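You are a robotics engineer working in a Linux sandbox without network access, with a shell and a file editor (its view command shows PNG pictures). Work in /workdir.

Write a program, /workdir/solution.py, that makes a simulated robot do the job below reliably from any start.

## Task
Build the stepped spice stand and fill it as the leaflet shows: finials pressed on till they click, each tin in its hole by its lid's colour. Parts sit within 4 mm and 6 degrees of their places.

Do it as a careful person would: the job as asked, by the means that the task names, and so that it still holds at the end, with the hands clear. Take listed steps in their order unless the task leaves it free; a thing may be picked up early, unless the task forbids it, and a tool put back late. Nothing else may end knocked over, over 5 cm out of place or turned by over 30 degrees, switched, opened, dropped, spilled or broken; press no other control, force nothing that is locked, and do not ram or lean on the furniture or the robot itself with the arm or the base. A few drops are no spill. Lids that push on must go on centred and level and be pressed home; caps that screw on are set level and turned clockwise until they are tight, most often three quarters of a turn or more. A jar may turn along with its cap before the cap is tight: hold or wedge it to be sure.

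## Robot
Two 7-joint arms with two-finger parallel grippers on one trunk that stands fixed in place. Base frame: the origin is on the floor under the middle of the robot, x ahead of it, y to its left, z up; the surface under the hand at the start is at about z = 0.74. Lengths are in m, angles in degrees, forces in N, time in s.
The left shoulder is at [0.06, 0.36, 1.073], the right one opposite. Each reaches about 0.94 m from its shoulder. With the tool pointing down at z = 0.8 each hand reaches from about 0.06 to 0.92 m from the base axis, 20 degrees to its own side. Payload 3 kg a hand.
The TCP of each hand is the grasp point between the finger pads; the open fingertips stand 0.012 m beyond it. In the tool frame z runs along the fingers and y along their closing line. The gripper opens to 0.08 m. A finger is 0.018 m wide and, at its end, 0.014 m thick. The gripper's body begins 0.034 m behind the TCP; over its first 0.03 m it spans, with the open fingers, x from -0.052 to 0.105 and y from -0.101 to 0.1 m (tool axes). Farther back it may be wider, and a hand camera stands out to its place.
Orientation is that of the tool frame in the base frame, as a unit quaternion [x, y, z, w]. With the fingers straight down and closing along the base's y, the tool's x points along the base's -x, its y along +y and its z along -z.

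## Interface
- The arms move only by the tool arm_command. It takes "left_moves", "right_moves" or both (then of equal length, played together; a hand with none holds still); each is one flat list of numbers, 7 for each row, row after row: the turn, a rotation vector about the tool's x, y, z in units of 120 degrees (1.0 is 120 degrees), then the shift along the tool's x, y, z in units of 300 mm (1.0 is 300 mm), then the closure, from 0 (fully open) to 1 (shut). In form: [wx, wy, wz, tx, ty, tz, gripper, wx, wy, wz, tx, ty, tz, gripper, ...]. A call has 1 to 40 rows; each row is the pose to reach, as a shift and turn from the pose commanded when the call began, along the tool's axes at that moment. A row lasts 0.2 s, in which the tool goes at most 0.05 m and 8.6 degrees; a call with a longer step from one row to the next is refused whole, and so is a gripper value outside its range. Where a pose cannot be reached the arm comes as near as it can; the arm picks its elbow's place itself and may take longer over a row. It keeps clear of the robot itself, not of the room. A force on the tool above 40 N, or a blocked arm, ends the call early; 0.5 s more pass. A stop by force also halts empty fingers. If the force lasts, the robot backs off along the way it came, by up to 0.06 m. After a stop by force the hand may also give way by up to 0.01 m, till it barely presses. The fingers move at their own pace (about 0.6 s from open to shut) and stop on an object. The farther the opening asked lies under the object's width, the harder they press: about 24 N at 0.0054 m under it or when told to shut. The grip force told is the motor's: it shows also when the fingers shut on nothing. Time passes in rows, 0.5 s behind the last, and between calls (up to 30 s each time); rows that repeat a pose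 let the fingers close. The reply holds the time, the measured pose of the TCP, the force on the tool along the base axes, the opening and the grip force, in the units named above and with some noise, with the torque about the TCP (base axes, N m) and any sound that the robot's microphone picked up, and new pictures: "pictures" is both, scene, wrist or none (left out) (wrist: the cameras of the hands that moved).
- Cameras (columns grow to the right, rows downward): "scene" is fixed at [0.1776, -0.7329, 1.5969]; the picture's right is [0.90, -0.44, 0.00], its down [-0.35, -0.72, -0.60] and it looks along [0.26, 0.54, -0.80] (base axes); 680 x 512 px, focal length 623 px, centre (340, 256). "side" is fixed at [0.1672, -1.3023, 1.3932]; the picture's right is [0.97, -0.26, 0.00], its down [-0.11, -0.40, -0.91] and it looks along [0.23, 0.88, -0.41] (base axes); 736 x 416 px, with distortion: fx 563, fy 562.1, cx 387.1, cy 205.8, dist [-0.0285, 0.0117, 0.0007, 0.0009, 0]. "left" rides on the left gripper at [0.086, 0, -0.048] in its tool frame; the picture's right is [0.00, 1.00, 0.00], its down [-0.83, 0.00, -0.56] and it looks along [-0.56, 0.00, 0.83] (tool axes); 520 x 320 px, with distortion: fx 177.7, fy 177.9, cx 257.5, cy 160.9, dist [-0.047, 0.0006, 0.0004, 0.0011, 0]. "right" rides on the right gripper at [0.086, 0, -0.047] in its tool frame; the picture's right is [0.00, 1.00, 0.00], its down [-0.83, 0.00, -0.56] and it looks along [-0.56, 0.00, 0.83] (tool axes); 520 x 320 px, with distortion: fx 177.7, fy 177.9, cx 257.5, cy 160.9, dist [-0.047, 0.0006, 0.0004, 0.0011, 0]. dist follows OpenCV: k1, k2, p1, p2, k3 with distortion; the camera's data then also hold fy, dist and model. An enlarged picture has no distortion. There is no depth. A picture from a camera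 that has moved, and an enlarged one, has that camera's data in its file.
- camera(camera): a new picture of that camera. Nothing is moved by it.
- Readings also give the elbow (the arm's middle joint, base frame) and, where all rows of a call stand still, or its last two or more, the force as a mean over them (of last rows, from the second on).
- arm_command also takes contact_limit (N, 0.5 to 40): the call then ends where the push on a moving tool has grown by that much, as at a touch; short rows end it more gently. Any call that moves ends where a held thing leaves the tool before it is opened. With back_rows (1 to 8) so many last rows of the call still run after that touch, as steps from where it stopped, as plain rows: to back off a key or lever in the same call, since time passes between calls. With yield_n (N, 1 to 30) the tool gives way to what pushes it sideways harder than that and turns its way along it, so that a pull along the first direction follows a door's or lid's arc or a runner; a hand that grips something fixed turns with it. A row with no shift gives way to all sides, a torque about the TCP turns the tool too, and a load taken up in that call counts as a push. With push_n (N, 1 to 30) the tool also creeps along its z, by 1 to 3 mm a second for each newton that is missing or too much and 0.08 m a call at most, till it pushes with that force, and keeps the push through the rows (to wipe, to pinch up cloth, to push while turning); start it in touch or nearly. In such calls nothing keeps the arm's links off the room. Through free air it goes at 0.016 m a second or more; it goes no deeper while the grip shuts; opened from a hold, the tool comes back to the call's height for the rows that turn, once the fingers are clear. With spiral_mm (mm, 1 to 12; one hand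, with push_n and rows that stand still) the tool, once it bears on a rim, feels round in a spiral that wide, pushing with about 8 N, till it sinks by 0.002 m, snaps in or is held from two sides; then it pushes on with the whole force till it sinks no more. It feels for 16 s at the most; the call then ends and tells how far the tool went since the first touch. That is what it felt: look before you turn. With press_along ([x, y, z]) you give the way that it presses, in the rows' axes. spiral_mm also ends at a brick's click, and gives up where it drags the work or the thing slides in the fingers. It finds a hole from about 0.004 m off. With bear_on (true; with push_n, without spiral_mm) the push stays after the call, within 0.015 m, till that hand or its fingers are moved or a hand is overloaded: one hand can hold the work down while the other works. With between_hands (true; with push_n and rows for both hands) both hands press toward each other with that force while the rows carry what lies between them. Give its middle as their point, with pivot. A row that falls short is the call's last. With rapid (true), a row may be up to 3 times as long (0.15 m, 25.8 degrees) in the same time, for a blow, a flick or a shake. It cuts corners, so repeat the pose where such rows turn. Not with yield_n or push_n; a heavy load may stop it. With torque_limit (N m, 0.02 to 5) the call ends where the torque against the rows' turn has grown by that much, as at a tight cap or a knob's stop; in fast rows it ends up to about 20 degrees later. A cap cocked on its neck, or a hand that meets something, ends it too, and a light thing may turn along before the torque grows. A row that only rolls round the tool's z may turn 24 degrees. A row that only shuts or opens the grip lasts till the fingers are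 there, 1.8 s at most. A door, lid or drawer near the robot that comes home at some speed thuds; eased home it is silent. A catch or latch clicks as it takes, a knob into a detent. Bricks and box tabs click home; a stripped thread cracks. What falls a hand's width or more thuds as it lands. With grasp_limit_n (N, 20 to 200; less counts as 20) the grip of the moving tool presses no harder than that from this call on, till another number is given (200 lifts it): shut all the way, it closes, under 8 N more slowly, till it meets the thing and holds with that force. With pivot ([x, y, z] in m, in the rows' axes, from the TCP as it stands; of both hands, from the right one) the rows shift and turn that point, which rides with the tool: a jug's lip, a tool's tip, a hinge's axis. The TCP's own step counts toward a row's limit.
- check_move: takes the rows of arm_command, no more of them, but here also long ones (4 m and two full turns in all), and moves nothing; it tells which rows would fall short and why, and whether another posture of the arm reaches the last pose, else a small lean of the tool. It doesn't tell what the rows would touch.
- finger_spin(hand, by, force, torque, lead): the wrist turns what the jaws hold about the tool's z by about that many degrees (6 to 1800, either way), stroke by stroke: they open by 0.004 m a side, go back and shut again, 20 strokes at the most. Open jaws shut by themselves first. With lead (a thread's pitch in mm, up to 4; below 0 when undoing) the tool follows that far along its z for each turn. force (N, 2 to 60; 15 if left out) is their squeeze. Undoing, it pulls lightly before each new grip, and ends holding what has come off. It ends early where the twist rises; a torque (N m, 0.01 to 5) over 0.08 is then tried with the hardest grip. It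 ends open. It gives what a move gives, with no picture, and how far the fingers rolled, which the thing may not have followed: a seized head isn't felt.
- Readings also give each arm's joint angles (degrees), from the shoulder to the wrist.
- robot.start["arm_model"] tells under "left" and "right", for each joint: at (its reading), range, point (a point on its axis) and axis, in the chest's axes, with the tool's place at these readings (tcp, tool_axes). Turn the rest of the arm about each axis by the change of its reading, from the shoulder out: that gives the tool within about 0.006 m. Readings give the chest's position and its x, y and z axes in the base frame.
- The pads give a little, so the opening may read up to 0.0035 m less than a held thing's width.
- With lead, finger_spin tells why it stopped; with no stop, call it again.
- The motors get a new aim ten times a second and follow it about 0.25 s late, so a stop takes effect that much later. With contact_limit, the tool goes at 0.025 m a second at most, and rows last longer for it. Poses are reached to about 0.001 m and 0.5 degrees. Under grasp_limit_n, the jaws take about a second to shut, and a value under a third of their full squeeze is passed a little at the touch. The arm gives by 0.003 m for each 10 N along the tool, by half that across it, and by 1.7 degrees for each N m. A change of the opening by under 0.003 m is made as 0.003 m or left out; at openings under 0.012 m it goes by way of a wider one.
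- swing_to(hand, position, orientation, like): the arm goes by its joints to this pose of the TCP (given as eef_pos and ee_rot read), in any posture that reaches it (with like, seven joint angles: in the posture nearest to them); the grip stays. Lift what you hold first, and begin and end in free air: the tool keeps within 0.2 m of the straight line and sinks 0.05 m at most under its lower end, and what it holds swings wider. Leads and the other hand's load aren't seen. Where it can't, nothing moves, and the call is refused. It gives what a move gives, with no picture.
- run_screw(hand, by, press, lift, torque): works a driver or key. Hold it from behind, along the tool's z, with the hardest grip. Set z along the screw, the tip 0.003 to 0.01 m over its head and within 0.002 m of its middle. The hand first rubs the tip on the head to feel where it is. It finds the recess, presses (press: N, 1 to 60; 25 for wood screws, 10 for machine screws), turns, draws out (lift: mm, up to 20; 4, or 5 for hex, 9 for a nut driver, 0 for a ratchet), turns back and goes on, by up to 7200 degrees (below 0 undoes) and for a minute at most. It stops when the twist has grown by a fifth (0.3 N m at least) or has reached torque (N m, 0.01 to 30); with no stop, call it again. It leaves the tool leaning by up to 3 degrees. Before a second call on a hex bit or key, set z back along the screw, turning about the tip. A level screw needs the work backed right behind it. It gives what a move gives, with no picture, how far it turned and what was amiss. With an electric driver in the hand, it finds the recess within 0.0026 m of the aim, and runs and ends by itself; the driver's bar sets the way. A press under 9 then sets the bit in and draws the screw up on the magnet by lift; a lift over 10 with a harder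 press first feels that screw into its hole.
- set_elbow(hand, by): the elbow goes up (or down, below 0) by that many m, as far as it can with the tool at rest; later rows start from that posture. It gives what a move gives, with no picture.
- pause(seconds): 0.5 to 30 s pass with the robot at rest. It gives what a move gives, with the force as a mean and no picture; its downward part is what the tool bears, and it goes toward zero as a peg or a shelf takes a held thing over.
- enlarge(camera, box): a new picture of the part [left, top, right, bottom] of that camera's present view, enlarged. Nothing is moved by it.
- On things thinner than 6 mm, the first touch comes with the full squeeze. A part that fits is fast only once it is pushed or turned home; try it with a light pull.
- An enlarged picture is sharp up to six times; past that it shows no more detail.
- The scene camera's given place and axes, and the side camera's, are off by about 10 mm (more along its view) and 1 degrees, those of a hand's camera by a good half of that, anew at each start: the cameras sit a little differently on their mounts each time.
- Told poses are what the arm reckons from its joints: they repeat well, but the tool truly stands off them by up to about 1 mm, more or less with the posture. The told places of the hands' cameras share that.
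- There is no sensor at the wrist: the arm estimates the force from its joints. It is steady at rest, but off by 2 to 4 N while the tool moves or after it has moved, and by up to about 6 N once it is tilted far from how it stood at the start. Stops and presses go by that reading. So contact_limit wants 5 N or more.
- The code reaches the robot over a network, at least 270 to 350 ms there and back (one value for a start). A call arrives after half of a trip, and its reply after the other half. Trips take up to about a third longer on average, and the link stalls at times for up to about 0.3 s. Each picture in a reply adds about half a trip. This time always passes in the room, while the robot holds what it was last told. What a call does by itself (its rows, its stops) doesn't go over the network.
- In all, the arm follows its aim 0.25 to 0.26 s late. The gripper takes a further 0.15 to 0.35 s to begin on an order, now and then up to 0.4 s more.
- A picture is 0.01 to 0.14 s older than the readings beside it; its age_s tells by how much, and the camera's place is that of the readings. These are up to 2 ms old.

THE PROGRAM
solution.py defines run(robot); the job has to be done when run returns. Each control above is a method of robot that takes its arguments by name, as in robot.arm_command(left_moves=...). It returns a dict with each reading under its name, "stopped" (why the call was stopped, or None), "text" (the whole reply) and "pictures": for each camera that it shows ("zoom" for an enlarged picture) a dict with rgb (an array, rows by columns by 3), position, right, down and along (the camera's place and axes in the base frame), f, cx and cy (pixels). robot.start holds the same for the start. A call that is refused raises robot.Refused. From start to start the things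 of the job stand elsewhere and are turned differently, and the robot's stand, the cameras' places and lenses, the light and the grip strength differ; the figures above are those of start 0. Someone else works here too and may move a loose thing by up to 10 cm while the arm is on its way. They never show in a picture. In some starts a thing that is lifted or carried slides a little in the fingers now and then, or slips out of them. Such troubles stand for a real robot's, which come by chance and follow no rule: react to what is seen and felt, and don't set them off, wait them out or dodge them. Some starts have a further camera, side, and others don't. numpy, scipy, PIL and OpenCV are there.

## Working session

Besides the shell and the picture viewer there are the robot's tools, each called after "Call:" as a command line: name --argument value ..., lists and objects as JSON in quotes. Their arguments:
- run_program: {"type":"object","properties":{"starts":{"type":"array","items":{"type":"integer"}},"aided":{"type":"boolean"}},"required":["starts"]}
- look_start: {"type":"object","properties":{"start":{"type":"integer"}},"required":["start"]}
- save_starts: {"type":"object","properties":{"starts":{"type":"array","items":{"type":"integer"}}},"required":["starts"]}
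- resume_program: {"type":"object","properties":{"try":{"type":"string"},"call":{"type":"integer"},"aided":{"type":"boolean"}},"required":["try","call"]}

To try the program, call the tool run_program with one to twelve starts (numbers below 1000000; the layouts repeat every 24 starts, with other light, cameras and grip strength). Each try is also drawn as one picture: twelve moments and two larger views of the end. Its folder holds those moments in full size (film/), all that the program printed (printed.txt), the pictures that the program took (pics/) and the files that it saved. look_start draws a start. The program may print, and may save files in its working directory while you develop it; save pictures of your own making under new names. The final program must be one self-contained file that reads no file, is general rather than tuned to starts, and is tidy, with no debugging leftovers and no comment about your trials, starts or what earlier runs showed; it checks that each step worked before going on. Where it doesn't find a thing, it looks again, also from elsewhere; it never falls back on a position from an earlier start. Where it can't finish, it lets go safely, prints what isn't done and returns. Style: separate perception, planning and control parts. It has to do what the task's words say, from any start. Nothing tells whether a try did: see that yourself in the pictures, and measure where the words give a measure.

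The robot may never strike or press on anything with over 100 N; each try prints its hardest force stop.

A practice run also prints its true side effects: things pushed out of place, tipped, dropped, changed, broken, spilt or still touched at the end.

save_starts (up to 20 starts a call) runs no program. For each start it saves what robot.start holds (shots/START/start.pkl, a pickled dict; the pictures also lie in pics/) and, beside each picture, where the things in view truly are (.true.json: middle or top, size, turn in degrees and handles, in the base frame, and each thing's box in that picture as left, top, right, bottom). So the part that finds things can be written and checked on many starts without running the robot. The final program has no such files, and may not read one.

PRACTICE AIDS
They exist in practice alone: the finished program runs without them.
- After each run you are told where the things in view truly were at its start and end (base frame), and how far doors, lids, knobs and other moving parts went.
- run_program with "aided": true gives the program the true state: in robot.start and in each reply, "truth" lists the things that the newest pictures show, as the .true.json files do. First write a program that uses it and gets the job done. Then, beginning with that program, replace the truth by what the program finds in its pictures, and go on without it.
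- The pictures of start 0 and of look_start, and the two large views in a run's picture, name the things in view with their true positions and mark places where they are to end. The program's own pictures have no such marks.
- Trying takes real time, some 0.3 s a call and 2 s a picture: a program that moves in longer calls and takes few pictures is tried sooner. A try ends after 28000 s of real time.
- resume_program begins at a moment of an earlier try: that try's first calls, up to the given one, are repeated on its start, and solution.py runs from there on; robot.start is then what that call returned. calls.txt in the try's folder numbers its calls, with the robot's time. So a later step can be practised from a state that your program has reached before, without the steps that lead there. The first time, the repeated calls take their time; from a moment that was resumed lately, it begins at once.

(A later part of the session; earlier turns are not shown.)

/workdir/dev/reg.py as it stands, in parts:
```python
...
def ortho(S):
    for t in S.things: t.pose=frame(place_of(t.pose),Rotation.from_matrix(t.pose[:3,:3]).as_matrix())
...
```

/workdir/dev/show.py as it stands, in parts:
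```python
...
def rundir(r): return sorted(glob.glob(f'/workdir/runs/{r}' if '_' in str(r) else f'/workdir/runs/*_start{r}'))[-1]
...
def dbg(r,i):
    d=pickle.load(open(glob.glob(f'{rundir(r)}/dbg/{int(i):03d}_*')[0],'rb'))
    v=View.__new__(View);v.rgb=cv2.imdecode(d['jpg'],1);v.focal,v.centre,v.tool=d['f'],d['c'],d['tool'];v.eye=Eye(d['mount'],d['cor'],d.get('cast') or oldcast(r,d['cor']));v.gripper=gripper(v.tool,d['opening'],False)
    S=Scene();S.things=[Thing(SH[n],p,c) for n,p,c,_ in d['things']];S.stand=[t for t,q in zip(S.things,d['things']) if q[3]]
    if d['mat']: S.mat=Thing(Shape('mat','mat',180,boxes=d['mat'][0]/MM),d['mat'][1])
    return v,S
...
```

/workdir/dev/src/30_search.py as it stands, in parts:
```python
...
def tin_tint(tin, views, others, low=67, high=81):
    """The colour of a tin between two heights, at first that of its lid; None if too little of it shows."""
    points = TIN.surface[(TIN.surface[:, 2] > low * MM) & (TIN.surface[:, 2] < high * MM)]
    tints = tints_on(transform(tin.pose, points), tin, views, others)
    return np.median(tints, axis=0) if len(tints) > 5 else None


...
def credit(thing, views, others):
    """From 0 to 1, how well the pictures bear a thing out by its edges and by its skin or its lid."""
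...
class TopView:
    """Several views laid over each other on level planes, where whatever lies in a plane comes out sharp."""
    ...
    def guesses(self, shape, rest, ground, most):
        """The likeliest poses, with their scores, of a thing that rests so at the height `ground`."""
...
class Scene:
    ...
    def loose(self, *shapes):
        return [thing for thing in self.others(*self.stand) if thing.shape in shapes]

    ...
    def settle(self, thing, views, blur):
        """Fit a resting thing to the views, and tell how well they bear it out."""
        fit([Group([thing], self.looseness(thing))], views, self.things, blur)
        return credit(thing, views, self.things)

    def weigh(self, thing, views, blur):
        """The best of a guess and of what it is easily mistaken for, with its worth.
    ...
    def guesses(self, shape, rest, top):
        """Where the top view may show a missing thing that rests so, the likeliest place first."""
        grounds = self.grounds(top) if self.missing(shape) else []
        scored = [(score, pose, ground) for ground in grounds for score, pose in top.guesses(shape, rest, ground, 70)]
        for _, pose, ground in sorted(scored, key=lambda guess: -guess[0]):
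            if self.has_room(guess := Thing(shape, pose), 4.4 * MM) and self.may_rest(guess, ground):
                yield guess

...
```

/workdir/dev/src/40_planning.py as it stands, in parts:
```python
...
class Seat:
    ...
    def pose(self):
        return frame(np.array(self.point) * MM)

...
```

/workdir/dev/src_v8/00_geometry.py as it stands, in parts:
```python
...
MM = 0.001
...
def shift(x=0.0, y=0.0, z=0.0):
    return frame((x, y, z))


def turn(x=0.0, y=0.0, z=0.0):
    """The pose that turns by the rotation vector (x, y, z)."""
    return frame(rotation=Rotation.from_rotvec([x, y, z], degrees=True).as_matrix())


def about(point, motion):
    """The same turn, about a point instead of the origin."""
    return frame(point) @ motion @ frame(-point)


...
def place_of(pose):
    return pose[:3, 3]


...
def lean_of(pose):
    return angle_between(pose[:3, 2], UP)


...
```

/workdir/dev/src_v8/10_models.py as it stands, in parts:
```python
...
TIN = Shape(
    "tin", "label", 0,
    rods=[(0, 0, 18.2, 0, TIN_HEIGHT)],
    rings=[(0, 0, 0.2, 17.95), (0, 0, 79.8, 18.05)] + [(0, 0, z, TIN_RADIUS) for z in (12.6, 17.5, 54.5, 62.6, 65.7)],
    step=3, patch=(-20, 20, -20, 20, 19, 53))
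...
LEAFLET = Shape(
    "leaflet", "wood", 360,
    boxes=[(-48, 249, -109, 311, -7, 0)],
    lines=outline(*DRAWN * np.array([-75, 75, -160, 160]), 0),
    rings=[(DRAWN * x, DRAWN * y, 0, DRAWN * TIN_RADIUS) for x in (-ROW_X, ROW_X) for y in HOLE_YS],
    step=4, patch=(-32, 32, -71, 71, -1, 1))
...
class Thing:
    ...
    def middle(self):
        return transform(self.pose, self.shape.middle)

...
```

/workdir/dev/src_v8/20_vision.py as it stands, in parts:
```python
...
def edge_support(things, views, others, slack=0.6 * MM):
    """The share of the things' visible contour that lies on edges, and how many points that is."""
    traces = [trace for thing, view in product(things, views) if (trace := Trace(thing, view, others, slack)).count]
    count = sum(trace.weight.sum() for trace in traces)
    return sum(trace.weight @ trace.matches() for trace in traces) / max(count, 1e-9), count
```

View /tmp/a.png

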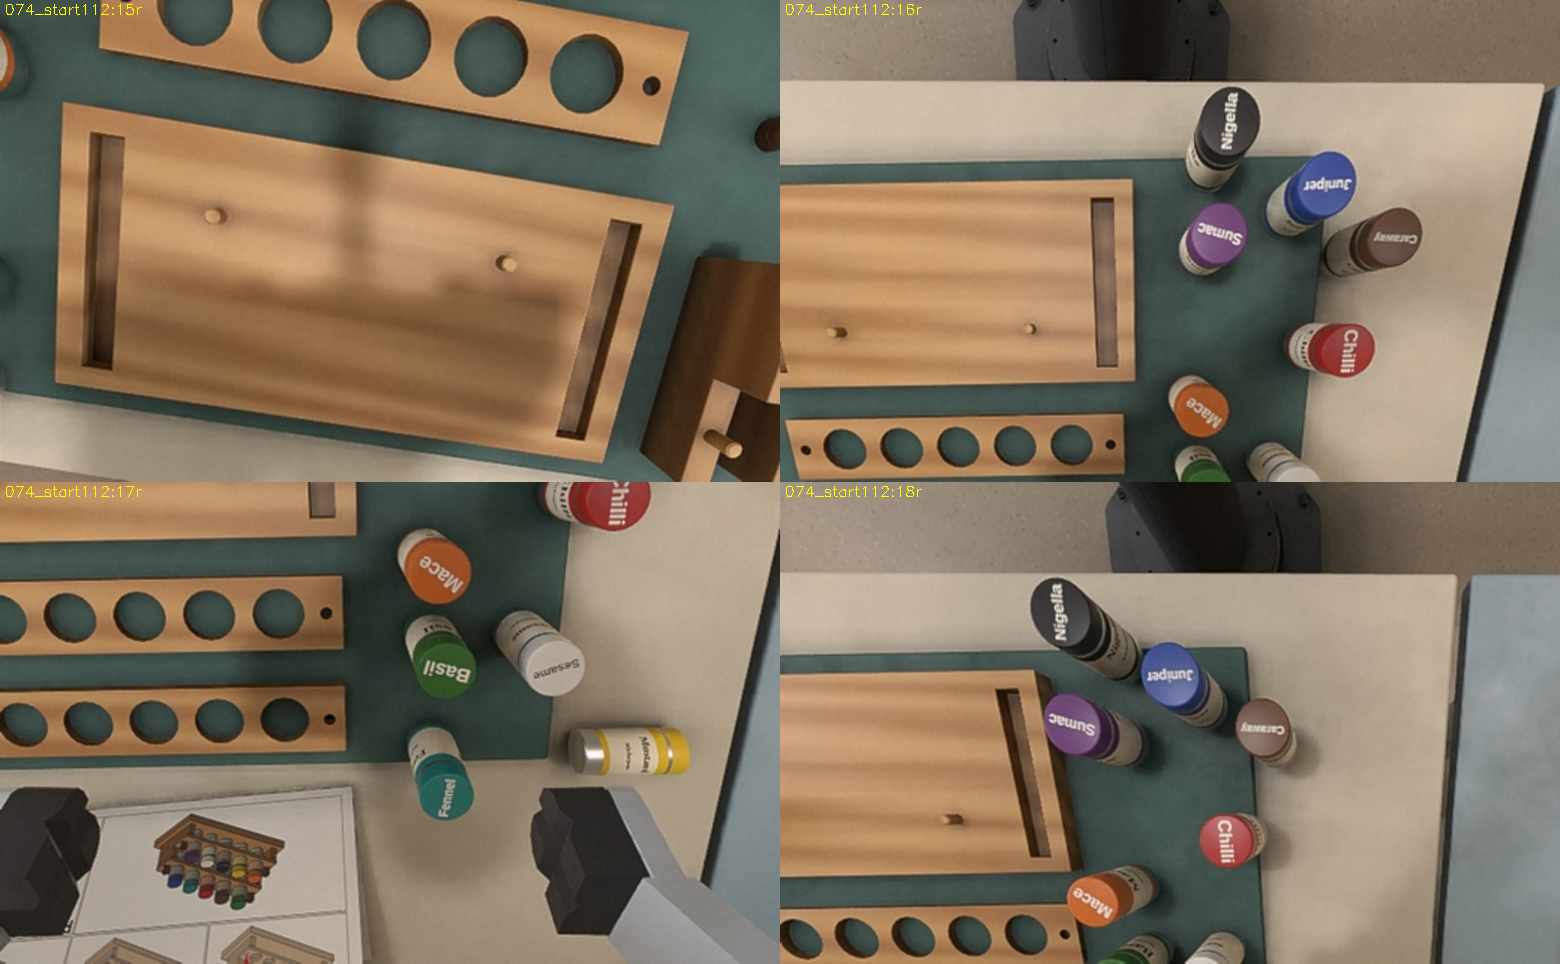

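```bash
cd /workdir/dev; cat > /tmp/x.py <<'EOF'
from reg import *
run='074_start112'
ids=sorted(int(p.split('/')[-1][:3]) for p in glob.glob(f'{rundir(run)}/dbg/*survey*'))
V=[dbg(run,i)[0] for i in ids];S=dbg(run,ids[-1])[1];ortho(S)
high=[v for v in V if place_of(v.pose)[2]>1.1]
for t in S.loose(TIN): print(t.name,(t.middle*1e3).round(),round(lean_of(t.pose)),round(credit(t,high,S.things),2),tin_tint(t,high,S.things),tin_tint(t,high,S.things,0,12))
t=[t for t in S.loose(TIN) if t.colour=='brown'][0];S.things.remove(t)
for flip in (0,180):
    for dy in (0,5,10,14,20):
        u=Thing(TIN,shift(y=dy*MM)@t.pose@about(TIN.middle,turn(x=flip)));c=S.settle(u,high,3*MM)
        print(flip,dy,(u.middle*1e3).round(),round(c,2),edge_support([u],high,S.things),tin_tint(u,high,S.things),tin_tint(u,high,S.things,0,12))
top=TopView(high,S.stand[0].middle[:2]+(.08,-.04),(.3,.56),S.loose(LEAFLET))
for k,g in enumerate(S.guesses(TIN,1,top)):
    w,u=S.weigh(g,high,3*MM);print((g.middle*1e3).round(),g.pose[:3,2],round(w,2),(u.middle*1e3).round(),u.pose[:3,2])
    if k>4:break
EOF
./py /tmp/x.py; sed -n 135,204p src/30_search.py; python3 show.py 074_start112 17 19 106 108
```

```text
blue tin [430. 135. 792.] 0 0.73 [-0.157  0.45   4.67 ] [-0.148 -0.041  4.1  ]
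orange tin [458. 189. 779.] 0 0.77 [ 0.215 -0.172  4.52 ] [ 0.066 -0.142  4.394]
red tin [531. 162. 792.] 1 0.77 [ 0.666 -0.075  4.585] [ 0.086 -0.114  4.35 ]
purple tin [458.  69. 792.] 0 0.73 [0.339 0.395 4.667] [-0.053 -0.052  4.148]
white tin [634. 138. 790.] 0 0.81 [ 0.029 -0.057  5.116] [-0.097 -0.099  4.119]
teal tin [725.  76. 791.] 0 0.76 [-0.701 -0.064  4.485] [-0.282 -0.091  3.97 ]
black tin [397.  72. 792.] 0 0.8 [ 0.027 -0.031  4.295] [-0.079 -0.088  4.195]
green tin [635.  71. 791.] 0 0.71 [-0.438 -0.558  4.18 ] [-0.199 -0.148  3.925]
brown tin [736. 221. 757.] 90 0.57 [ 0.06  -0.135  4.592] [ 0.156 -0.603  4.86 ]
0 0 [736. 221. 756.] 0.57 (np.float64(0.5681565486422748), np.float64(344.43539968935124)) [ 0.06  -0.134  4.592] [ 0.156 -0.605  4.861]
0 5 [736. 227. 757.] 0.49 (np.float64(0.48625706407933134), np.float64(350.01310775822225)) [ 0.059 -0.138  4.607] [ 0.167 -0.698  4.832]
0 10 [736. 234. 756.] 0.67 (np.float64(0.6725212511823706), np.float64(353.92365143595487)) [ 0.063 -0.143  4.682] [ 0.183 -0.861  4.859]
0 14 [736. 234. 756.] 0.67 (np.float64(0.6742832698271038), np.float64(353.891378265571)) [ 0.062 -0.144  4.682] [ 0.183 -0.861  4.859]
0 20 [736. 234. 756.] 0.67 (np.float64(0.6735628022573233), np.float64(353.8810056117445)) [ 0.062 -0.143  4.682] [ 0.183 -0.861  4.859]
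180 0 [736. 221. 757.] 0.49 (np.float64(0.487770075439013), np.float64(344.810238172922)) [ 0.15  -0.56   4.875] [ 0.06  -0.135  4.652]
180 5 [736. 224. 756.] 0.5 (np.float64(0.5049276486149501), np.float64(347.65340137053624)) [ 0.167 -0.736  4.856] [ 0.059 -0.133  4.671]
180 10 [736. 235. 756.] 0.75 (np.float64(0.7540548771551329), np.float64(357.3106648624623)) [ 0.182 -0.859  4.861] [ 0.068 -0.15   4.721]
180 14 [736. 235. 756.] 0.75 (np.float64(0.7541444644707204), np.float64(357.30428967766096)) [ 0.182 -0.859  4.861] [ 0.068 -0.151  4.721]
180 20 [736. 235. 756.] 0.76 (np.float64(0.7560923052879102), np.float64(357.2939121382355)) [ 0.182 -0.852  4.861] [ 0.068 -0.151  4.721]
[738. 236. 758.] [0.046 0.999 0.   ] 0.76 [736. 235. 757.] [-0.012  1.    -0.001]
[753. 129. 770.] [ 0. -1.  0.] 0.28 [757. 123. 769.] [ 0.037 -0.999 -0.036]
[725. 222. 758.] [ 0. -1.  0.] 0.57 [735. 221. 757.] [ 0.008 -1.     0.   ]
[760. 134. 758.] [ 0. -1.  0.] 0.27 [763. 128. 758.] [ 0.058 -0.996 -0.069]
[753. 144. 770.] [ 0. -1.  0.] 0.28 [757. 140. 768.] [-0.051  0.997  0.051]
[755. 119. 770.] [ 0.091 -0.996  0.   ] 0.21 [754. 116. 774.] [ 0.05  -0.997 -0.052]
    """Several views laid over each other on level planes, where whatever lies in a plane comes out sharp."""

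    def __init__(self, views, middle, half, ignored=()):
        self.views, self.masks, self.layers = views, [view.mask(ignored) for view in views], {}
        self.middle, self.half, self.close = np.array(middle), np.array(half), max(half) < 0.3
        spans = [np.arange(m - h, m + h, CELL) for m, h in zip(middle, half)]
        self.grid = np.stack(np.meshgrid(*spans, indexing="ij"), axis=-1)

    def covers(self, point, margin):
        return (abs(point[:2] - self.middle) < self.half - margin).all()

    def pictures(self, z):
        """Each view's colours and tints on the plane at height z, and where it sees that plane."""
        for view, mask in zip(self.views, self.masks):
            pixels, _, within = view.project(np.dstack([self.grid, np.full(self.grid.shape[:2], z)]))
            seen = cv2.erode((within & (view.sample(mask, pixels) == 0)).astype(np.uint8), np.ones((3, 3)))
            rgb = view.sample(view.coarse, pixels)
            yield rgb, view.eye.tint(rgb), seen.astype(np.float32)

    def layer(self, z):
        """Maps of the plane nearest to z: one for each bearing of an edge, one for each skin, all in per cent."""
        level = round(z / LAYER)
        if level not in self.layers:
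            sums, weight = 0.0, 0.3
            for rgb, tints, seen in self.pictures(level * LAYER):
                gx, gy = (cv2.Sobel(np.log(rgb + 10), -1, dy, 1 - dy, ksize=3, scale=1 / 8) for dy in (0, 1))
                xx, yy, xy = (gx * gx).sum(axis=2), (gy * gy).sum(axis=2), (gx * gy).sum(axis=2)
                ridge = (xx + yy) / (cv2.dilate(xx + yy, np.ones((5, 5))) + 1e-6)
                maps = [np.sqrt(ridge) * part / (xx + yy + 0.012) for part in (yy - xx, -2 * xy)]
                sums = sums + seen * np.array(maps + [likeness(tints, skin) for skin in SKINS])
                weight = weight + seen
            cos, sin, *skins = 100 * sums / weight
            edges = [np.int8(np.round(cos * np.cos(t) + sin * np.sin(t))) for t in np.arange(WAYS) * 2 * np.pi / WAYS]
            self.layers[level] = edges, dict(zip(SKINS, np.int8(np.round(skins))))
        return self.layers[level]

    def gather(self, maps, offsets):
        """The mean of the maps, each read at its offset from every cell."""
        total, size = np.zeros(self.grid.shape[:2], np.int16), self.grid.shape[:2]
        for source, cells in zip(maps, np.round(offsets[:, :2] / CELL).astype(int)):
            into = tuple(slice(max(0, -c), max(0, n - max(0, c))) for c, n in zip(cells, size))
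            total[into] += source[tuple(slice(max(0, c), max(0, n + min(0, c))) for c, n in zip(cells, size))]
        return total / np.float32(100 * len(offsets))

    def guesses(self, shape, rest, ground, most):
        """The likeliest poses, with their scores, of a thing that rests so at the height `ground`."""
        pose, points, bearings, skin = stencil(shape, rest)
        span = RESTS[shape][rest][1]
        headings = spaced(-span / 2, span / 2, min(np.degrees(1.6 * CELL / norm(points[:, :2]).max()), 15))
        best, which = np.zeros(self.grid.shape[:2], np.float32), np.zeros(self.grid.shape[:2])
        lengthwise = abs(wrap(bearings, 180)) < 45
        for heading in headings:
            ways = np.round((bearings + heading) * WAYS / 180).astype(int) % WAYS
            maps = [self.layer(ground + p[2])[0][k] for p, k in zip(points, ways)]
            offsets = transform(turn(z=heading), points)
            along, across = (self.gather(compress(maps, part), offsets[part]) for part in (lengthwise, ~lengthwise))
            if shape.period:
                score = across + (along - across) * lengthwise.mean()
            else:  # both have to show, or any long edge would pass for a lying tin
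                score = np.sqrt(np.maximum(along, 0) * np.maximum(across, 0))
            if len(skin):
                maps = [self.layer(ground + p[2])[1][shape.skin] for p in skin]
                score *= 0.2 + 0.8 * self.gather(maps, transform(turn(z=heading), skin))
            which[score > best] = heading
            best = np.maximum(best, score)
        peaks = np.argwhere((best == cv2.dilate(best, np.ones((7, 7)))) & (best > 0.08))
        peaks = sorted(map(tuple, peaks), key=lambda cell: -best[cell])[:most]
        return [(best[cell], shift(*self.grid[cell], ground) @ turn(z=which[cell]) @ pose) for cell in peaks]
```

View /tmp/a.png

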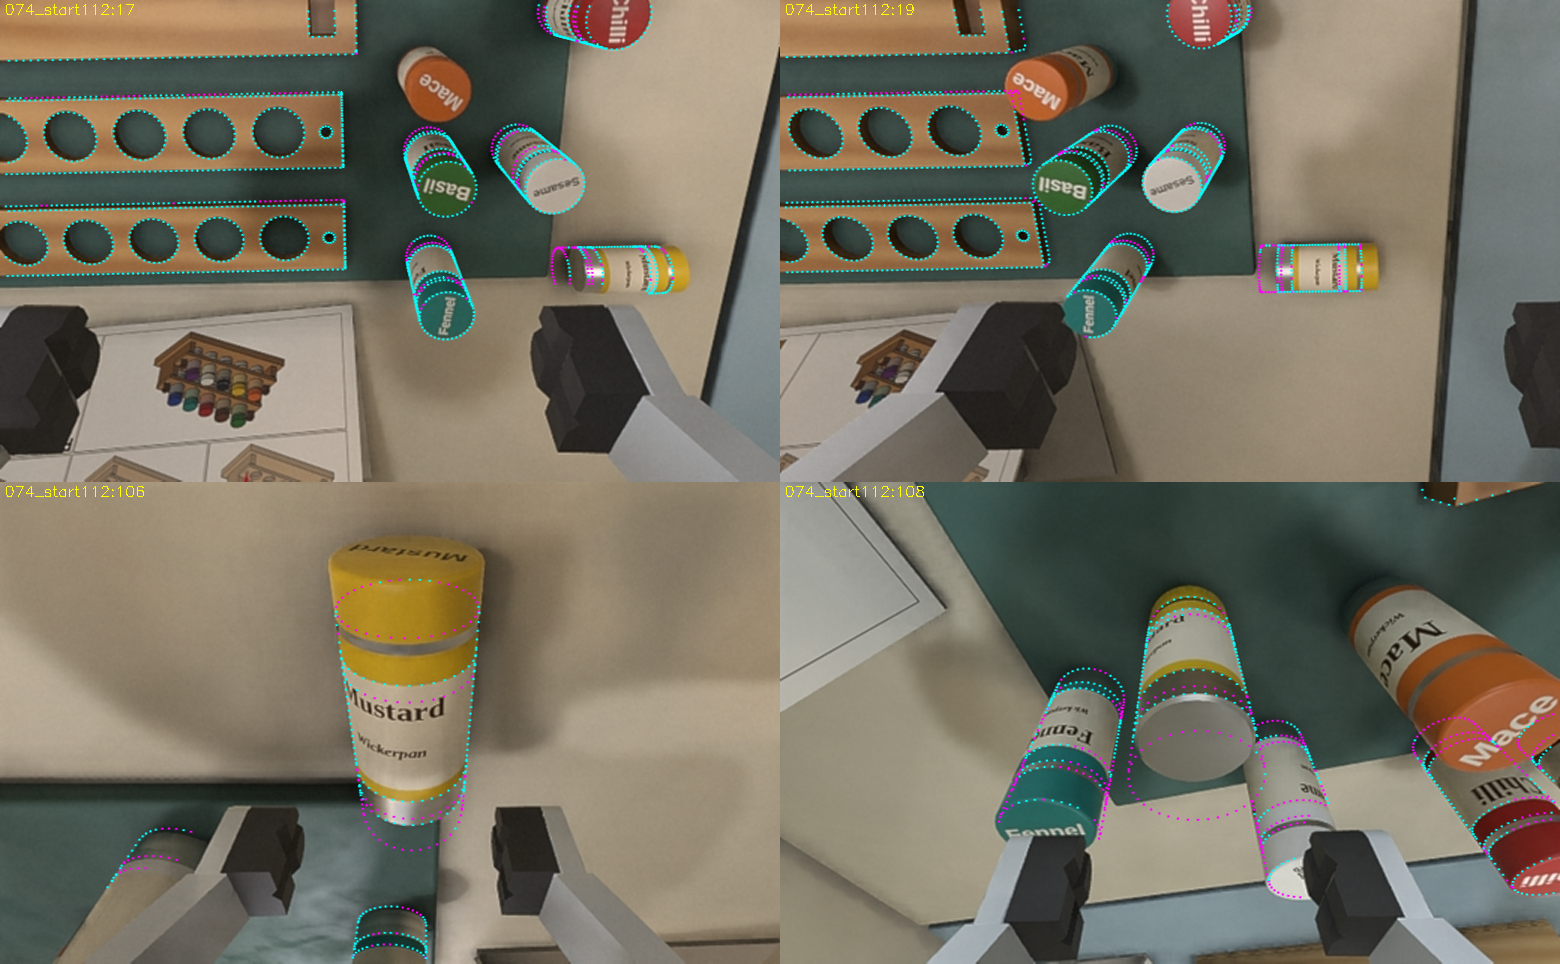

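```bash
cd /workdir; for s in 110 113; do grep -v "sight\|INSERTED\|SEATED\|FELT" runs/074_start$s/trace.txt | awk '/green tin slipped/{f=1} f' | head -60 | cut -c1-230; echo; done
```

```text
 463.0 c244 TROUBLE insert the green tin slipped out of the fingers
 465.7 c245    arm l 9 [ -45.9  -83.5 -110.1]  -> [ 625.5    0.5 1061.3] F [2.0, 0.5, -0.9] w 0.0 17.4 q [20, 35, 15, 68, 1, 92, 33]
 467.9 c247    arm l 4 [-52.4 113.8 -16.1]  -> [ 680.5  114.7 1059.1] F [3.1, 2.3, -0.6] w 0.0 17.8 q [12, 36, 12, 67, 0, 94, 22]
 470.0 c249    arm l 3 [44.2 60.4 13.1]  -> [ 634.6  174.8 1060.8] F [3.8, 0.1, -0.8] w 0.0 18.3 q [7, 22, 11, 89, 1, 87, 18]
 470.0 c250 INSPECT [0.67 0.08] gone [] new [('green tin', [831.0, -88.0, 758.0], 90)] missing {} #84
 482.8 c251    arm l 12 [267.1 385.   66.5]  -> [ 360.5  560.2 1081.3] F [2.8, -0.8, 2.1] w 0.0 17.9 q [-16, -36, -16, 150, -10, 65, -25]
 487.8 c254    arm r 17 [-468.   471.9  271.5]  -> [829.  -88.8 807.2] F [0.1, 2.2, -2.2] w 0.0 19.6 q [10, 64, 14, 61, -20, 42, 14]
 489.1 c255    arm r 2 [-0.  0.  0.]  -> [829.1 -89.6 807.3] F [0.6, 1.9, -2.0] w 0.0 19.4 q [10, 64, 14, 62, -20, 42, 14]
 492.9 c256    arm r 19 [ 6.9  0.2 26.7] {'contact_limit': 5} -> [828.6 -89.1 789.8] F [2.3, 2.4, 1.4] w 0.0 20.0 q [11, 66, 14, 60, -20, 41, 14] stopped in row 15 (right hand): LIM
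 495.5 c257    arm r 9 [ 9.7  3.7 -2.4] {'push_n': 5, 'press_along': [0.24230591501849377, -0.0002700556314600873, 0.9701998611714011]} -> [818.7 -88.4 788.7] F [0.6, 0.8, 4.7] w 0.0 19.5 q [11, 64, 14, 65, -20, 39, 15]
 498.2 c258    arm r 9 [ 9.7  3.7 -2.4] {'push_n': 5, 'press_along': [0.24421496404633028, -1.1999556016425994e-05, 0.9697211203185483]} -> [808.4 -87.7 786.9] F [0.4, -1.1, 3.9] w 0.0 19.1 q [11, 62, 14, 69, -21, 37, 16]
 500.9 c259    arm r 9 [ 9.7  3.7 -2.5] {'push_n': 5, 'press_along': [0.2458722860561999, 0.002213444425449209, 0.9692997057738508]} -> [798.  -87.2 785.1] F [1.7, 1.7, 3.0] w 0.0 19.7 q [11, 60, 13, 73, -21, 34, 17]
 502.9 c260    arm r 6 [ -9.9  -0.2 -38.8]  -> [796.7 -86.8 820.9] F [0.8, 2.1, -1.9] w 0.0 19.5 q [10, 56, 14, 75, -20, 37, 16]
 505.5 c261    arm r 8 [  60.9  -86.3 -263.1]  -> [ 701.1 -201.4 1061.5] F [1.3, -1.3, -0.8] w 0.0 19.6 q [1, 35, 17, 68, -5, 95, 17]
 507.5 c263    arm r 2 [11.8 41.   3.9]  -> [ 688.  -160.9 1061.4] F [1.0, 1.3, -0.7] w 0.0 19.7 q [4, 35, 18, 69, -4, 94, 21]
 509.8 c265    arm r 4 [24.5 96.7  7.7]  -> [ 662.7  -63.6 1062.1] F [0.5, 0.4, -1.9] w 0.0 19.4 q [11, 37, 20, 66, -3, 95, 29]
 509.8 c266 INSPECT [ 0.83 -0.09] gone [] new [] missing {} #87
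 509.8 c266 ROLLED green tin right [828.2  -88.97 788.04 -21.68 164.68   2.66] [796.35 -85.89 788.04]
 516.3 c269    arm r 8 [-231.3  -23.5  191.7]  -> [822.8 -87.1 808. ] F [1.1, 2.4, -2.1] w 0.0 19.3 q [6, 61, 18, 72, -19, 29, -2]
 517.6 c270    arm r 2 [0. 0. 0.]  -> [823.1 -87.5 808. ] F [1.2, 2.4, -2.5] w 0.0 19.3 q [6, 61, 18, 72, -19, 29, -2]
 521.2 c271    arm r 19 [ 9.9 -0.4 26.1] {'contact_limit': 5} -> [824.1 -87.9 790.9] F [0.6, 0.8, 0.0] w 0.0 19.9 q [6, 63, 18, 70, -19, 28, -3] stopped in row 14 (right hand): LIM
 523.9 c272    arm r 9 [ 8.3  5.8 -3.2] {'push_n': 5, 'press_along': [0.3575428165320361, -0.004904757614886457, 0.9338838673513308]} -> [814.4 -86.9 790.4] F [2.8, 2.5, 4.6] w 0.0 20.0 q [6, 61, 17, 74, -20, 26, -1]
 526.5 c273    arm r 9 [ 8.3  5.8 -3.2] {'push_n': 5, 'press_along': [0.3623079329573201, -0.0011314376754752997, 0.9320577672896568]} -> [802.7 -86.7 785.3] F [0.3, -0.6, 3.8] w 0.0 19.4 q [7, 60, 16, 78, -20, 24, 0]
 529.2 c274    arm r 9 [ 8.3  5.8 -3.2] {'push_n': 5, 'press_along': [0.3618365417102324, 0.000767691388062014, 0.9322412390219129]} -> [791.8 -86.  773.1] F [2.1, 1.7, -2.1] w 0.0 19.3 q [7, 60, 16, 80, -20, 22, 0]
 531.3 c275    arm r 6 [-14.4   0.2 -37.3]  -> [791.6 -85.4 813.2] F [0.7, 1.9, -1.2] w 0.0 19.4 q [6, 55, 17, 83, -20, 24, 0]
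 533.8 c276    arm r 8 [  31.9  -53.1 -278.8]  -> [ 705.3 -195.9 1062.7] F [1.0, -0.7, 0.0] w 0.0 19.6 q [2, 36, 17, 66, -5, 96, 17]
 535.7 c278    arm r 2 [10.4 40.5  3.8]  -> [ 694.6 -155.5 1061.6] F [0.5, 1.3, -1.1] w 0.0 19.3 q [5, 37, 17, 66, -4, 96, 21]
 538.0 c280    arm r 4 [33.7 93.7 10.8]  -> [ 659.5  -62.3 1062.5] F [1.8, 1.2, -0.9] w 0.0 19.6 q [11, 37, 20, 67, -3, 94, 29]
 538.0 c281 INSPECT [ 0.83 -0.09] gone [] new [] missing {} #90
 538.0 c281 ROLLED green tin right [823.31 -87.56 788.06 -41.29 154.1    7.65] [791.37 -85.66 788.06]
 544.9 c284    arm r 8 [-234.6  -21.9  191.2]  -> [823.2 -84.2 807.2] F [0.2, 1.6, -1.7] w 0.0 20.1 q [6, 61, 18, 72, -19, 29, -3]
 546.1 c285    arm r 2 [-0.  0.  0.]  -> [823.2 -84.2 807.2] F [0.2, 1.5, -1.8] w 0.0 19.4 q [6, 61, 18, 72, -19, 29, -3]
 549.9 c286    arm r 19 [ 9.9  0.3 26.1] {'contact_limit': 5} -> [823.2 -83.7 790.5] F [-0.6, -0.6, -0.2] w 0.0 19.2 q [7, 64, 17, 70, -19, 28, -3] stopped in row 15 (right hand): LIM
 552.6 c287    arm r 9 [ 9.2  4.2 -3.5] {'push_n': 5, 'press_along': [0.35906612235763347, -0.0033369900349884407, 0.9333061578456233]} -> [812.6 -84.9 789.1] F [0.8, 0.0, 4.1] w 0.0 19.6 q [7, 61, 17, 74, -19, 26, -2]
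 555.2 c288    arm r 9 [ 9.2  4.2 -3.5] {'push_n': 5, 'press_along': [0.3585913339761493, -0.0014388417324054104, 0.9334935377021498]} -> [801.9 -85.8 786.5] F [0.5, 2.3, 3.3] w 0.0 19.7 q [7, 60, 16, 78, -20, 24, -1]
 557.9 c289    arm r 9 [ 9.1  4.2 -3.5] {'push_n': 5, 'press_along': [0.36069327371582344, -0.0008346184522731309, 0.9326841189321287]} -> [791.  -87.5 781.5] F [2.2, 3.7, 0.8] w 0.0 19.2 q [6, 58, 16, 81, -20, 22, 0]
 560.0 c290    arm r 6 [-14.4   0.1 -37.3]  -> [790.8 -87.3 819.8] F [1.2, 2.2, -1.8] w 0.0 19.9 q [6, 54, 17, 84, -19, 24, 0]
 562.5 c291    arm r 8 [  31.9  -47.9 -271.4]  -> [ 704.8 -192.9 1062.5] F [1.2, -0.3, 0.2] w 0.0 19.1 q [2, 36, 17, 66, -5, 96, 18]
 564.2 c293    arm r 2 [10.1 40.3  3.6]  -> [ 694.6 -152.3 1061.7] F [1.9, 0.7, 0.2] w 0.0 19.2 q [5, 37, 17, 66, -4, 95, 21]
 566.4 c295    arm r 4 [33.8 93.9 10.9]  -> [ 658.8  -58.1 1062. ] F [0.7, -0.4, -0.2] w 0.0 19.3 q [12, 37, 19, 67, -3, 94, 29]
 566.4 c296 INSPECT [ 0.83 -0.08] gone [] new [] missing {} #93
 566.4 c296 ROLLED green tin right [823.01 -83.66 787.56 -41.29 154.1    7.65] [791.24 -87.48 787.56]
 573.4 c299    arm r 10 [-253.   -26.5  189. ]  -> [841.1 -85.3 803.7] F [0.5, 1.5, -1.2] w 0.0 19.7 q [11, 64, 12, 64, -20, 32, 15]
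 574.7 c300    arm r 2 [0. 0. 0.]  -> [841.2 -85.4 803.8] F [0.5, 1.4, -1.3] w 0.0 20.0 q [11, 64, 12, 64, -20, 32, 15]
 579.3 c301    arm r 19 [10.   0.1 26.1] {'contact_limit': 5} -> [841.9 -85.6 776.7] F [2.9, 0.9, 0.4] w 0.0 19.4 q [12, 68, 12, 62, -20, 31, 15]
 583.4 c302    arm r 16 [16.7  4.9 -6.4] {'push_n': 5, 'press_along': [0.35836794954530066, 5.968772835622374e-17, 0.9335804264972015]} -> [828.9 -86.4 778.3] F [15.3, 0.3, 5.3] w 0.0 20.1 q [12, 64, 10, 68, -21, 27, 17]
 587.5 c303    arm r 16 [16.6  4.8 -6.7] {'push_n': 5, 'press_along': [0.3744868366916896, -0.0010230732037907753, 0.9272316660176527]} -> [808.8 -87.4 776.4] F [11.2, -1.2, 3.1] w 0.0 19.5 q [12, 61, 10, 76, -22, 23, 19]
 591.5 c304    arm r 16 [16.7  4.8 -6.6] {'push_n': 5, 'press_along': [0.37024241515469586, 0.0007457389913530232, 0.9289348727945219]} -> [792.7 -86.6 780.7] F [17.7, -1.8, 6.4] w 0.0 19.3 q [13, 58, 9, 82, -23, 20, 21]
 593.6 c305    arm r 6 [-15.1   0.  -37.1]  -> [786.3 -85.  813.9] F [0.7, 2.2, -1.1] w 0.0 19.9 q [12, 53, 10, 85, -22, 23, 20]
 594.8 c306    arm r 1 [-10.8  -0.  -28. ]  -> [786.6 -84.5 844.2] F [1.1, 1.5, -0.9] w 0.0 19.7 q [12, 49, 11, 86, -21, 25, 19]
 595.9 c307    arm r 1 [-11.3   0.4 -28.1]  -> [786.4 -84.  873.8] F [1.1, 2.3, -1.4] w 0.0 19.4 q [11, 46, 12, 87, -20, 28, 19]
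 597.1 c308    arm r 1 [-10.6   0.5 -27.6]  -> [787.1 -83.8 904. ] F [-0.7, 2.2, -2.0] w 0.0 19.1 q [10, 44, 13, 87, -19, 30, 18]
 598.1 c309    arm r 1 [-11.5   0.  -27.9]  -> [787.5 -84.  933.3] F [1.5, 0.7, -2.9] w 0.0 19.6 q [10, 41, 13, 87, -18, 33, 17]
 599.2 c310    arm r 1 [-10.9  -0.3 -27.2]  -> [787.8 -83.3 962.7] F [0.9, 1.2, -1.6] w 0.0 19.6 q [10, 39, 14, 86, -17, 36, 16]
 602.2 c311    swi r 1 [0 0 0] {'hand': 'right', 'position': [0.45, -0.3, 1.14], 'like': [4.6, 6.4, 5.2, 108.6, -0.6, 64.9, 10.0], 'orientation': [0.0, 1.0, 0.0, 6.123233995736766e-17]} -> [ 449.8 -300.1 1140.2] F [1.6, 0.4, -0.4]
 602.2 c311 UNTANGLED [ 449.8  -300.1  1140.2     0.18  179.66    0.18]
 602.2 c311 TROUBLE roll the right arm fell short
 604.7 c312    arm r 8 [-250.3  109.    80.2]  -> [ 700.4 -191.1 1058.8] F [1.2, 0.3, 0.0] w 0.0 19.2 q [9, 35, 7, 68, 0, 95, 15]
 606.6 c314    arm r 2 [11.6 41.5  0.7]  -> [ 688.7 -149.6 1062.6] F [1.6, 0.7, -0.1] w 0.0 19.7 q [11, 35, 8, 68, 1, 95, 19]
 608.8 c316    arm r 4 [34.4 98.  11.9]  -> [ 651.9  -51.2 1062.1] F [-0.5, 0.3, -0.4] w 0.0 19.4 q [18, 35, 11, 68, 2, 94, 27]

 384.6 c226 TROUBLE insert the green tin slipped out of the fingers
 387.4 c227    arm l 10 [ -57.8  -74.  -219.1]  -> [ 616.   -14.9 1060.8] F [0.0, 2.5, 0.3] w 0.0 16.5 q [18, 36, 20, 68, -1, 92, 36]
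 389.7 c229    arm l 4 [-52.5 117.6 -17. ]  -> [ 671.6  103.5 1061.5] F [-0.1, -0.5, -0.1] w 0.0 16.0 q [10, 35, 16, 69, -2, 94, 25]
 391.5 c231    arm l 3 [52.5 62.4 17.2]  -> [ 616.1  164.9 1061.1] F [0.1, 1.5, -0.5] w 0.0 16.0 q [4, 19, 16, 93, 1, 86, 20]
 391.5 c232 INSPECT [0.65 0.08] gone [] new [('green tin', [806.0, -77.0, 758.0], 90)] missing {} #82
 404.9 c233    arm l 12 [249.2 395.   60.9]  -> [ 360.5  559.6 1079.5] F [-1.1, 0.8, -0.5] w 0.0 16.1 q [-21, -35, -12, 150, -7, 64, -27]
 409.9 c236    arm r 18 [-465.3  478.1  276.4]  -> [825.2 -82.5 803.6] F [-0.2, 1.0, -0.3] w 0.0 17.3 q [15, 64, 10, 61, -19, 43, 31]
 411.1 c237    arm r 2 [-0.  0. -0.]  -> [825.9 -82.7 804.1] F [0.1, 1.3, -0.9] w 0.0 16.9 q [15, 64, 10, 61, -19, 43, 30]
 415.8 c238    arm r 19 [ 6.6  0.  27.3] {'contact_limit': 5} -> [826.3 -83.  775.6] F [-1.4, 0.5, -1.5] w 0.0 17.4 q [15, 68, 9, 58, -19, 42, 30]
 419.8 c239    arm r 16 [17.5  4.2 -4.4] {'push_n': 5, 'press_along': [0.2419218955996678, -3.000148475166628e-17, 0.9702957262759965]} -> [814.9 -81.4 764.8] F [16.1, -0.9, 4.8] w 0.0 17.1 q [15, 66, 8, 64, -20, 38, 32]
 423.8 c240    arm r 16 [17.5  4.1 -4.6] {'push_n': 5, 'press_along': [0.25575041720378533, -0.0024982262593558576, 0.96673961487344]} -> [797.  -77.7 763.8] F [13.8, -0.6, 4.5] w 0.0 17.3 q [16, 63, 8, 70, -20, 35, 34]
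 427.8 c241    arm r 16 [17.5  4.1 -4.6] {'push_n': 5, 'press_along': [0.2538330136448189, -0.002494869823969742, 0.9672448380883459]} -> [778.8 -72.9 763. ] F [14.6, -1.9, 5.6] w 0.0 17.4 q [17, 60, 7, 76, -21, 32, 36]
 430.0 c242    arm r 6 [-10.2   0.2 -38.7]  -> [772.1 -69.6 796.7] F [-0.8, 0.1, -0.9] w 0.0 16.5 q [16, 55, 8, 79, -20, 34, 36]
 431.0 c243    arm r 1 [ -7.4   0.1 -29.1]  -> [772.1 -69.9 825.8] F [-0.8, 0.0, -2.4] w 0.0 17.0 q [16, 52, 8, 81, -20, 36, 35]
 432.1 c244    arm r 1 [ -7.2  -0.2 -28.2]  -> [772.1 -70.1 855.6] F [-0.9, 1.0, -0.2] w 0.0 16.6 q [16, 49, 9, 82, -19, 38, 35]
 433.1 c245    arm r 1 [ -7.3  -0.2 -28.9]  -> [772.7 -70.4 884.8] F [0.5, 1.0, -2.4] w 0.0 16.9 q [15, 46, 10, 82, -18, 41, 34]
 434.2 c246    arm r 1 [ -7.8  -0.2 -28.2]  -> [773.9 -71.  915.1] F [-0.3, 1.0, -0.8] w 0.0 17.1 q [15, 44, 10, 81, -18, 44, 33]
 435.2 c247    arm r 1 [ -8.6  -0.6 -29.1]  -> [774.9 -70.9 944.4] F [-0.3, 0.5, -1.0] w 0.0 17.3 q [15, 42, 10, 80, -17, 47, 32]
 438.2 c248    swi r 1 [0 0 0] {'hand': 'right', 'position': [0.45, -0.3, 1.14], 'like': [10.1, -8.2, 6.2, 140.4, 1.2, 47.7, 15.3], 'orientation': [0.0, 1.0, 0.0, 6.123233995736766e-17]} -> [ 450.2 -300.1 1139.9] F [-0.9, 1.2, -0.
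 438.2 c248 UNTANGLED [ 450.2  -300.1  1139.9     0.36  179.77    0.36]
 438.2 c248 TROUBLE roll the right arm fell short
 440.8 c249    arm r 8 [-246.1  124.4   80.7]  -> [ 696.6 -175.6 1059.7] F [-0.1, 1.2, 0.2] w 0.0 17.0 q [11, 35, 6, 67, 2, 95, 16]
 442.6 c251    arm r 2 [10.1 39.2  2.2]  -> [ 685.9 -136.6 1060.1] F [-0.5, 0.1, 0.1] w 0.0 16.8 q [14, 35, 6, 67, 2, 95, 19]
 444.7 c253    arm r 4 [ 35.4 101.   11.1]  -> [ 648.3  -35.2 1060.3] F [-0.4, 0.2, 0.0] w 0.0 17.1 q [20, 36, 9, 67, 3, 94, 28]
 444.7 c254 INSPECT [ 0.78 -0.07] gone ['green tin'] new [('green tin', [776.0, -67.0, 757.0], 90)] missing {} #86
 455.5 c257    arm r 8 [-222.3  -31.6  198.8]  -> [798.7 -67.4 803.1] F [-0.5, 1.1, -0.3] w 0.0 17.0 q [19, 63, 5, 62, -7, 49, 10]
 456.7 c258    arm r 2 [ 0. -0.  0.]  -> [798.7 -67.2 802.9] F [-1.4, 0.8, -1.0] w 0.0 17.0 q [19, 63, 5, 62, -7, 49, 10]
 461.3 c259    arm r 19 [ 3.4  0.4 27.8] {'contact_limit': 5} -> [799.1 -67.5 774.1] F [-0.8, 1.1, -0.8] w 0.0 17.4 q [19, 66, 5, 60, -7, 48, 10]
 465.3 c260    arm r 16 [18.   4.7 -2.2] {'push_n': 5} -> [787.  -67.3 753.2] F [6.0, -0.4, 5.3] w 0.0 16.8 q [19, 66, 4, 64, -7, 43, 11]
 469.3 c261    arm r 16 [18.   4.6 -2.4] {'push_n': 5} -> [772.  -68.5 753.2] F [16.6, 2.3, 7.0] w 0.0 17.1 q [19, 62, 4, 71, -7, 40, 12]
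 473.3 c262    arm r 16 [18.   4.4 -2.3] {'push_n': 5} -> [754.  -69.  753.3] F [18.0, -0.9, 6.8] w 0.0 17.1 q [19, 59, 4, 77, -7, 37, 13]
 475.3 c263    arm r 6 [ -5.2   0.2 -39.7]  -> [746.7 -66.4 785.3] F [-0.3, 1.2, -1.6] w 0.0 17.1 q [20, 54, 5, 81, -8, 38, 13]
 476.3 c264    arm r 1 [ -3.7  -0.1 -29.8]  -> [745.8 -67.5 814. ] F [-0.3, 1.2, -1.8] w 0.0 17.1 q [19, 51, 5, 82, -7, 40, 13]
 477.3 c265    arm r 1 [ -2.4  -0.9 -28.6]  -> [745.5 -68.5 843.1] F [-0.7, 1.0, -1.3] w 0.0 17.5 q [19, 47, 5, 84, -7, 42, 12]
 478.3 c266    arm r 1 [ -3.   -0.9 -28.9]  -> [744.8 -69.  872.3] F [-0.2, 0.3, -1.9] w 0.0 17.2 q [19, 44, 5, 84, -7, 45, 12]
 479.5 c267    arm r 1 [ -2.8  -0.4 -29.1]  -> [744.4 -69.3 902.5] F [-1.2, 1.5, -0.5] w 0.0 17.5 q [19, 42, 6, 84, -6, 48, 12]
 480.7 c268    arm r 1 [ -3.2  -0.2 -30. ]  -> [743.8 -69.6 932.4] F [-0.3, 0.6, -1.3] w 0.0 17.5 q [19, 39, 6, 84, -6, 50, 12]
 483.6 c269    swi r 1 [0 0 0] {'hand': 'right', 'position': [0.45, -0.3, 1.14], 'like': [10.1, -8.2, 6.2, 140.4, 1.2, 47.7, 15.3], 'orientation': [0.0, 1.0, 0.0, 6.123233995736766e-17]} -> [ 450.  -299.9 1140.2] F [0.2, 0.0, -1.8
 483.6 c269 UNTANGLED [ 450.   -299.9  1140.2     0.    179.77   -0.18]
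 483.6 c269 TROUBLE roll the right arm fell short
 486.1 c270    arm r 8 [-241.3  132.7   80.2]  -> [ 691.  -167.7 1059.5] F [-0.9, 1.1, -1.3] w 0.0 16.8 q [13, 34, 4, 69, 3, 94, 16]
 487.9 c272    arm r 2 [ 9.8 39.6  2.1]  -> [ 681.2 -127.7 1060.9] F [1.0, 0.8, -0.5] w 0.0 16.8 q [15, 34, 5, 68, 3, 94, 20]
 490.0 c274    arm r 4 [ 37.  104.2  12. ]  -> [ 641.9  -23.5 1060.4] F [0.1, 0.0, -0.1] w 0.0 16.5 q [22, 36, 8, 67, 4, 94, 29]
 490.0 c275 INSPECT [ 0.75 -0.07] gone ['green tin'] new [] missing {'tin': 1} #90
 512.9 c276    arm r 4 [-37.3 -97.8 -12.2]  -> [ 681.8 -121.5 1060.7] F [-1.5, 1.0, -0.1] w 0.0 17.0 q [16, 35, 5, 67, 3, 95, 20]
 514.8 c278    arm r 2 [ 7.4 32.6  2.4]  -> [ 674.   -88.5 1060.5] F [0.1, -0.2, 0.6] w 0.0 16.5 q [18, 36, 6, 66, 3, 95, 23]
 517.0 c280    arm r 4 [54.2 99.2 17.5]  -> [ 616.4   10.1 1061. ] F [-0.8, 0.3, -1.6] w 0.0 16.7 q [25, 34, 9, 69, 5, 92, 32]
 517.0 c281 INSPECT [ 0.73 -0.02] gone [] new [] missing {'tin': 1} #93
 543.7 c282    arm r 10 [ -79.1 -384.6  -25.7]  -> [ 700.8 -373.8 1061. ] F [-0.8, 1.6, -0.9] w 0.0 16.9 q [0, 30, -2, 75, 1, 93, -2]
 545.8 c284    arm r 3 [-19.2  79.9  -6.1]  -> [ 721.  -294.3 1060.7] F [0.6, 0.4, -0.1] w 0.0 17.1 q [5, 36, 0, 66, 2, 96, 5]
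 547.8 c286    arm r 4 [19.6 99.9  6.4]  -> [ 700.2 -193.9 1061. ] F [-0.6, 0.1, 0.5] w 0.0 17.3 q [11, 34, 3, 68, 3, 95, 14]
 547.8 c287 INSPECT [ 0.73 -0.28] gone [] new [('green tin', [719.0, -78.0, 770.0], 90)] missing {} #96
 547.8 c289 TAKE green tin right 5.3 [ 0.  0. 65.] at [719.41 -78.12 769.65] lean 90 -93 90
 570.5 c290    arm r 17 [-92.2  91.1 225.4]  -> [ 719.1 -103.2  818. ] F [-1.1, 1.7, -1.2] w 0.048 0.1 q [6, 46, 11, 94, 58, 43, 60]
 570.5 c291 TROUBLE take the green tin isn't where it was
 575.3 c292    arm r 17 [ 124.9  -29.6 -218.5]  -> [ 685.1 -167.8 1060.4] F [-0.4, 0.1, -0.2] w 0.048 0.1 q [13, 32, 4, 72, 3, 93, 16]
 577.0 c294    arm r 2 [ 1.3 44.   0.3]  -> [ 683.9 -123.2 1060.6] F [0.3, 0.4, -0.8] w 0.048 0.1 q [15, 36, 5, 66, 3, 95, 20]
 579.2 c296    arm r 4 [ 47.5 105.2  15.5]  -> [ 634.3  -18.3 1061.2] F [0.8, 0.2, -0.2] w 0.048 0.0 q [22, 35, 8, 68, 4, 93, 30]
 579.2 c297 INSPECT [ 0.72 -0.08] gone [] new [] missing {'tin': 1} #100
 608.1 c298    arm r 4 [ -44.9 -103.   -14.5]  -> [ 681.7 -121.8 1061.2] F [0.0, 1.7, 0.3] w 0.048 0.1 q [15, 35, 6, 67, 3, 95, 20]
```

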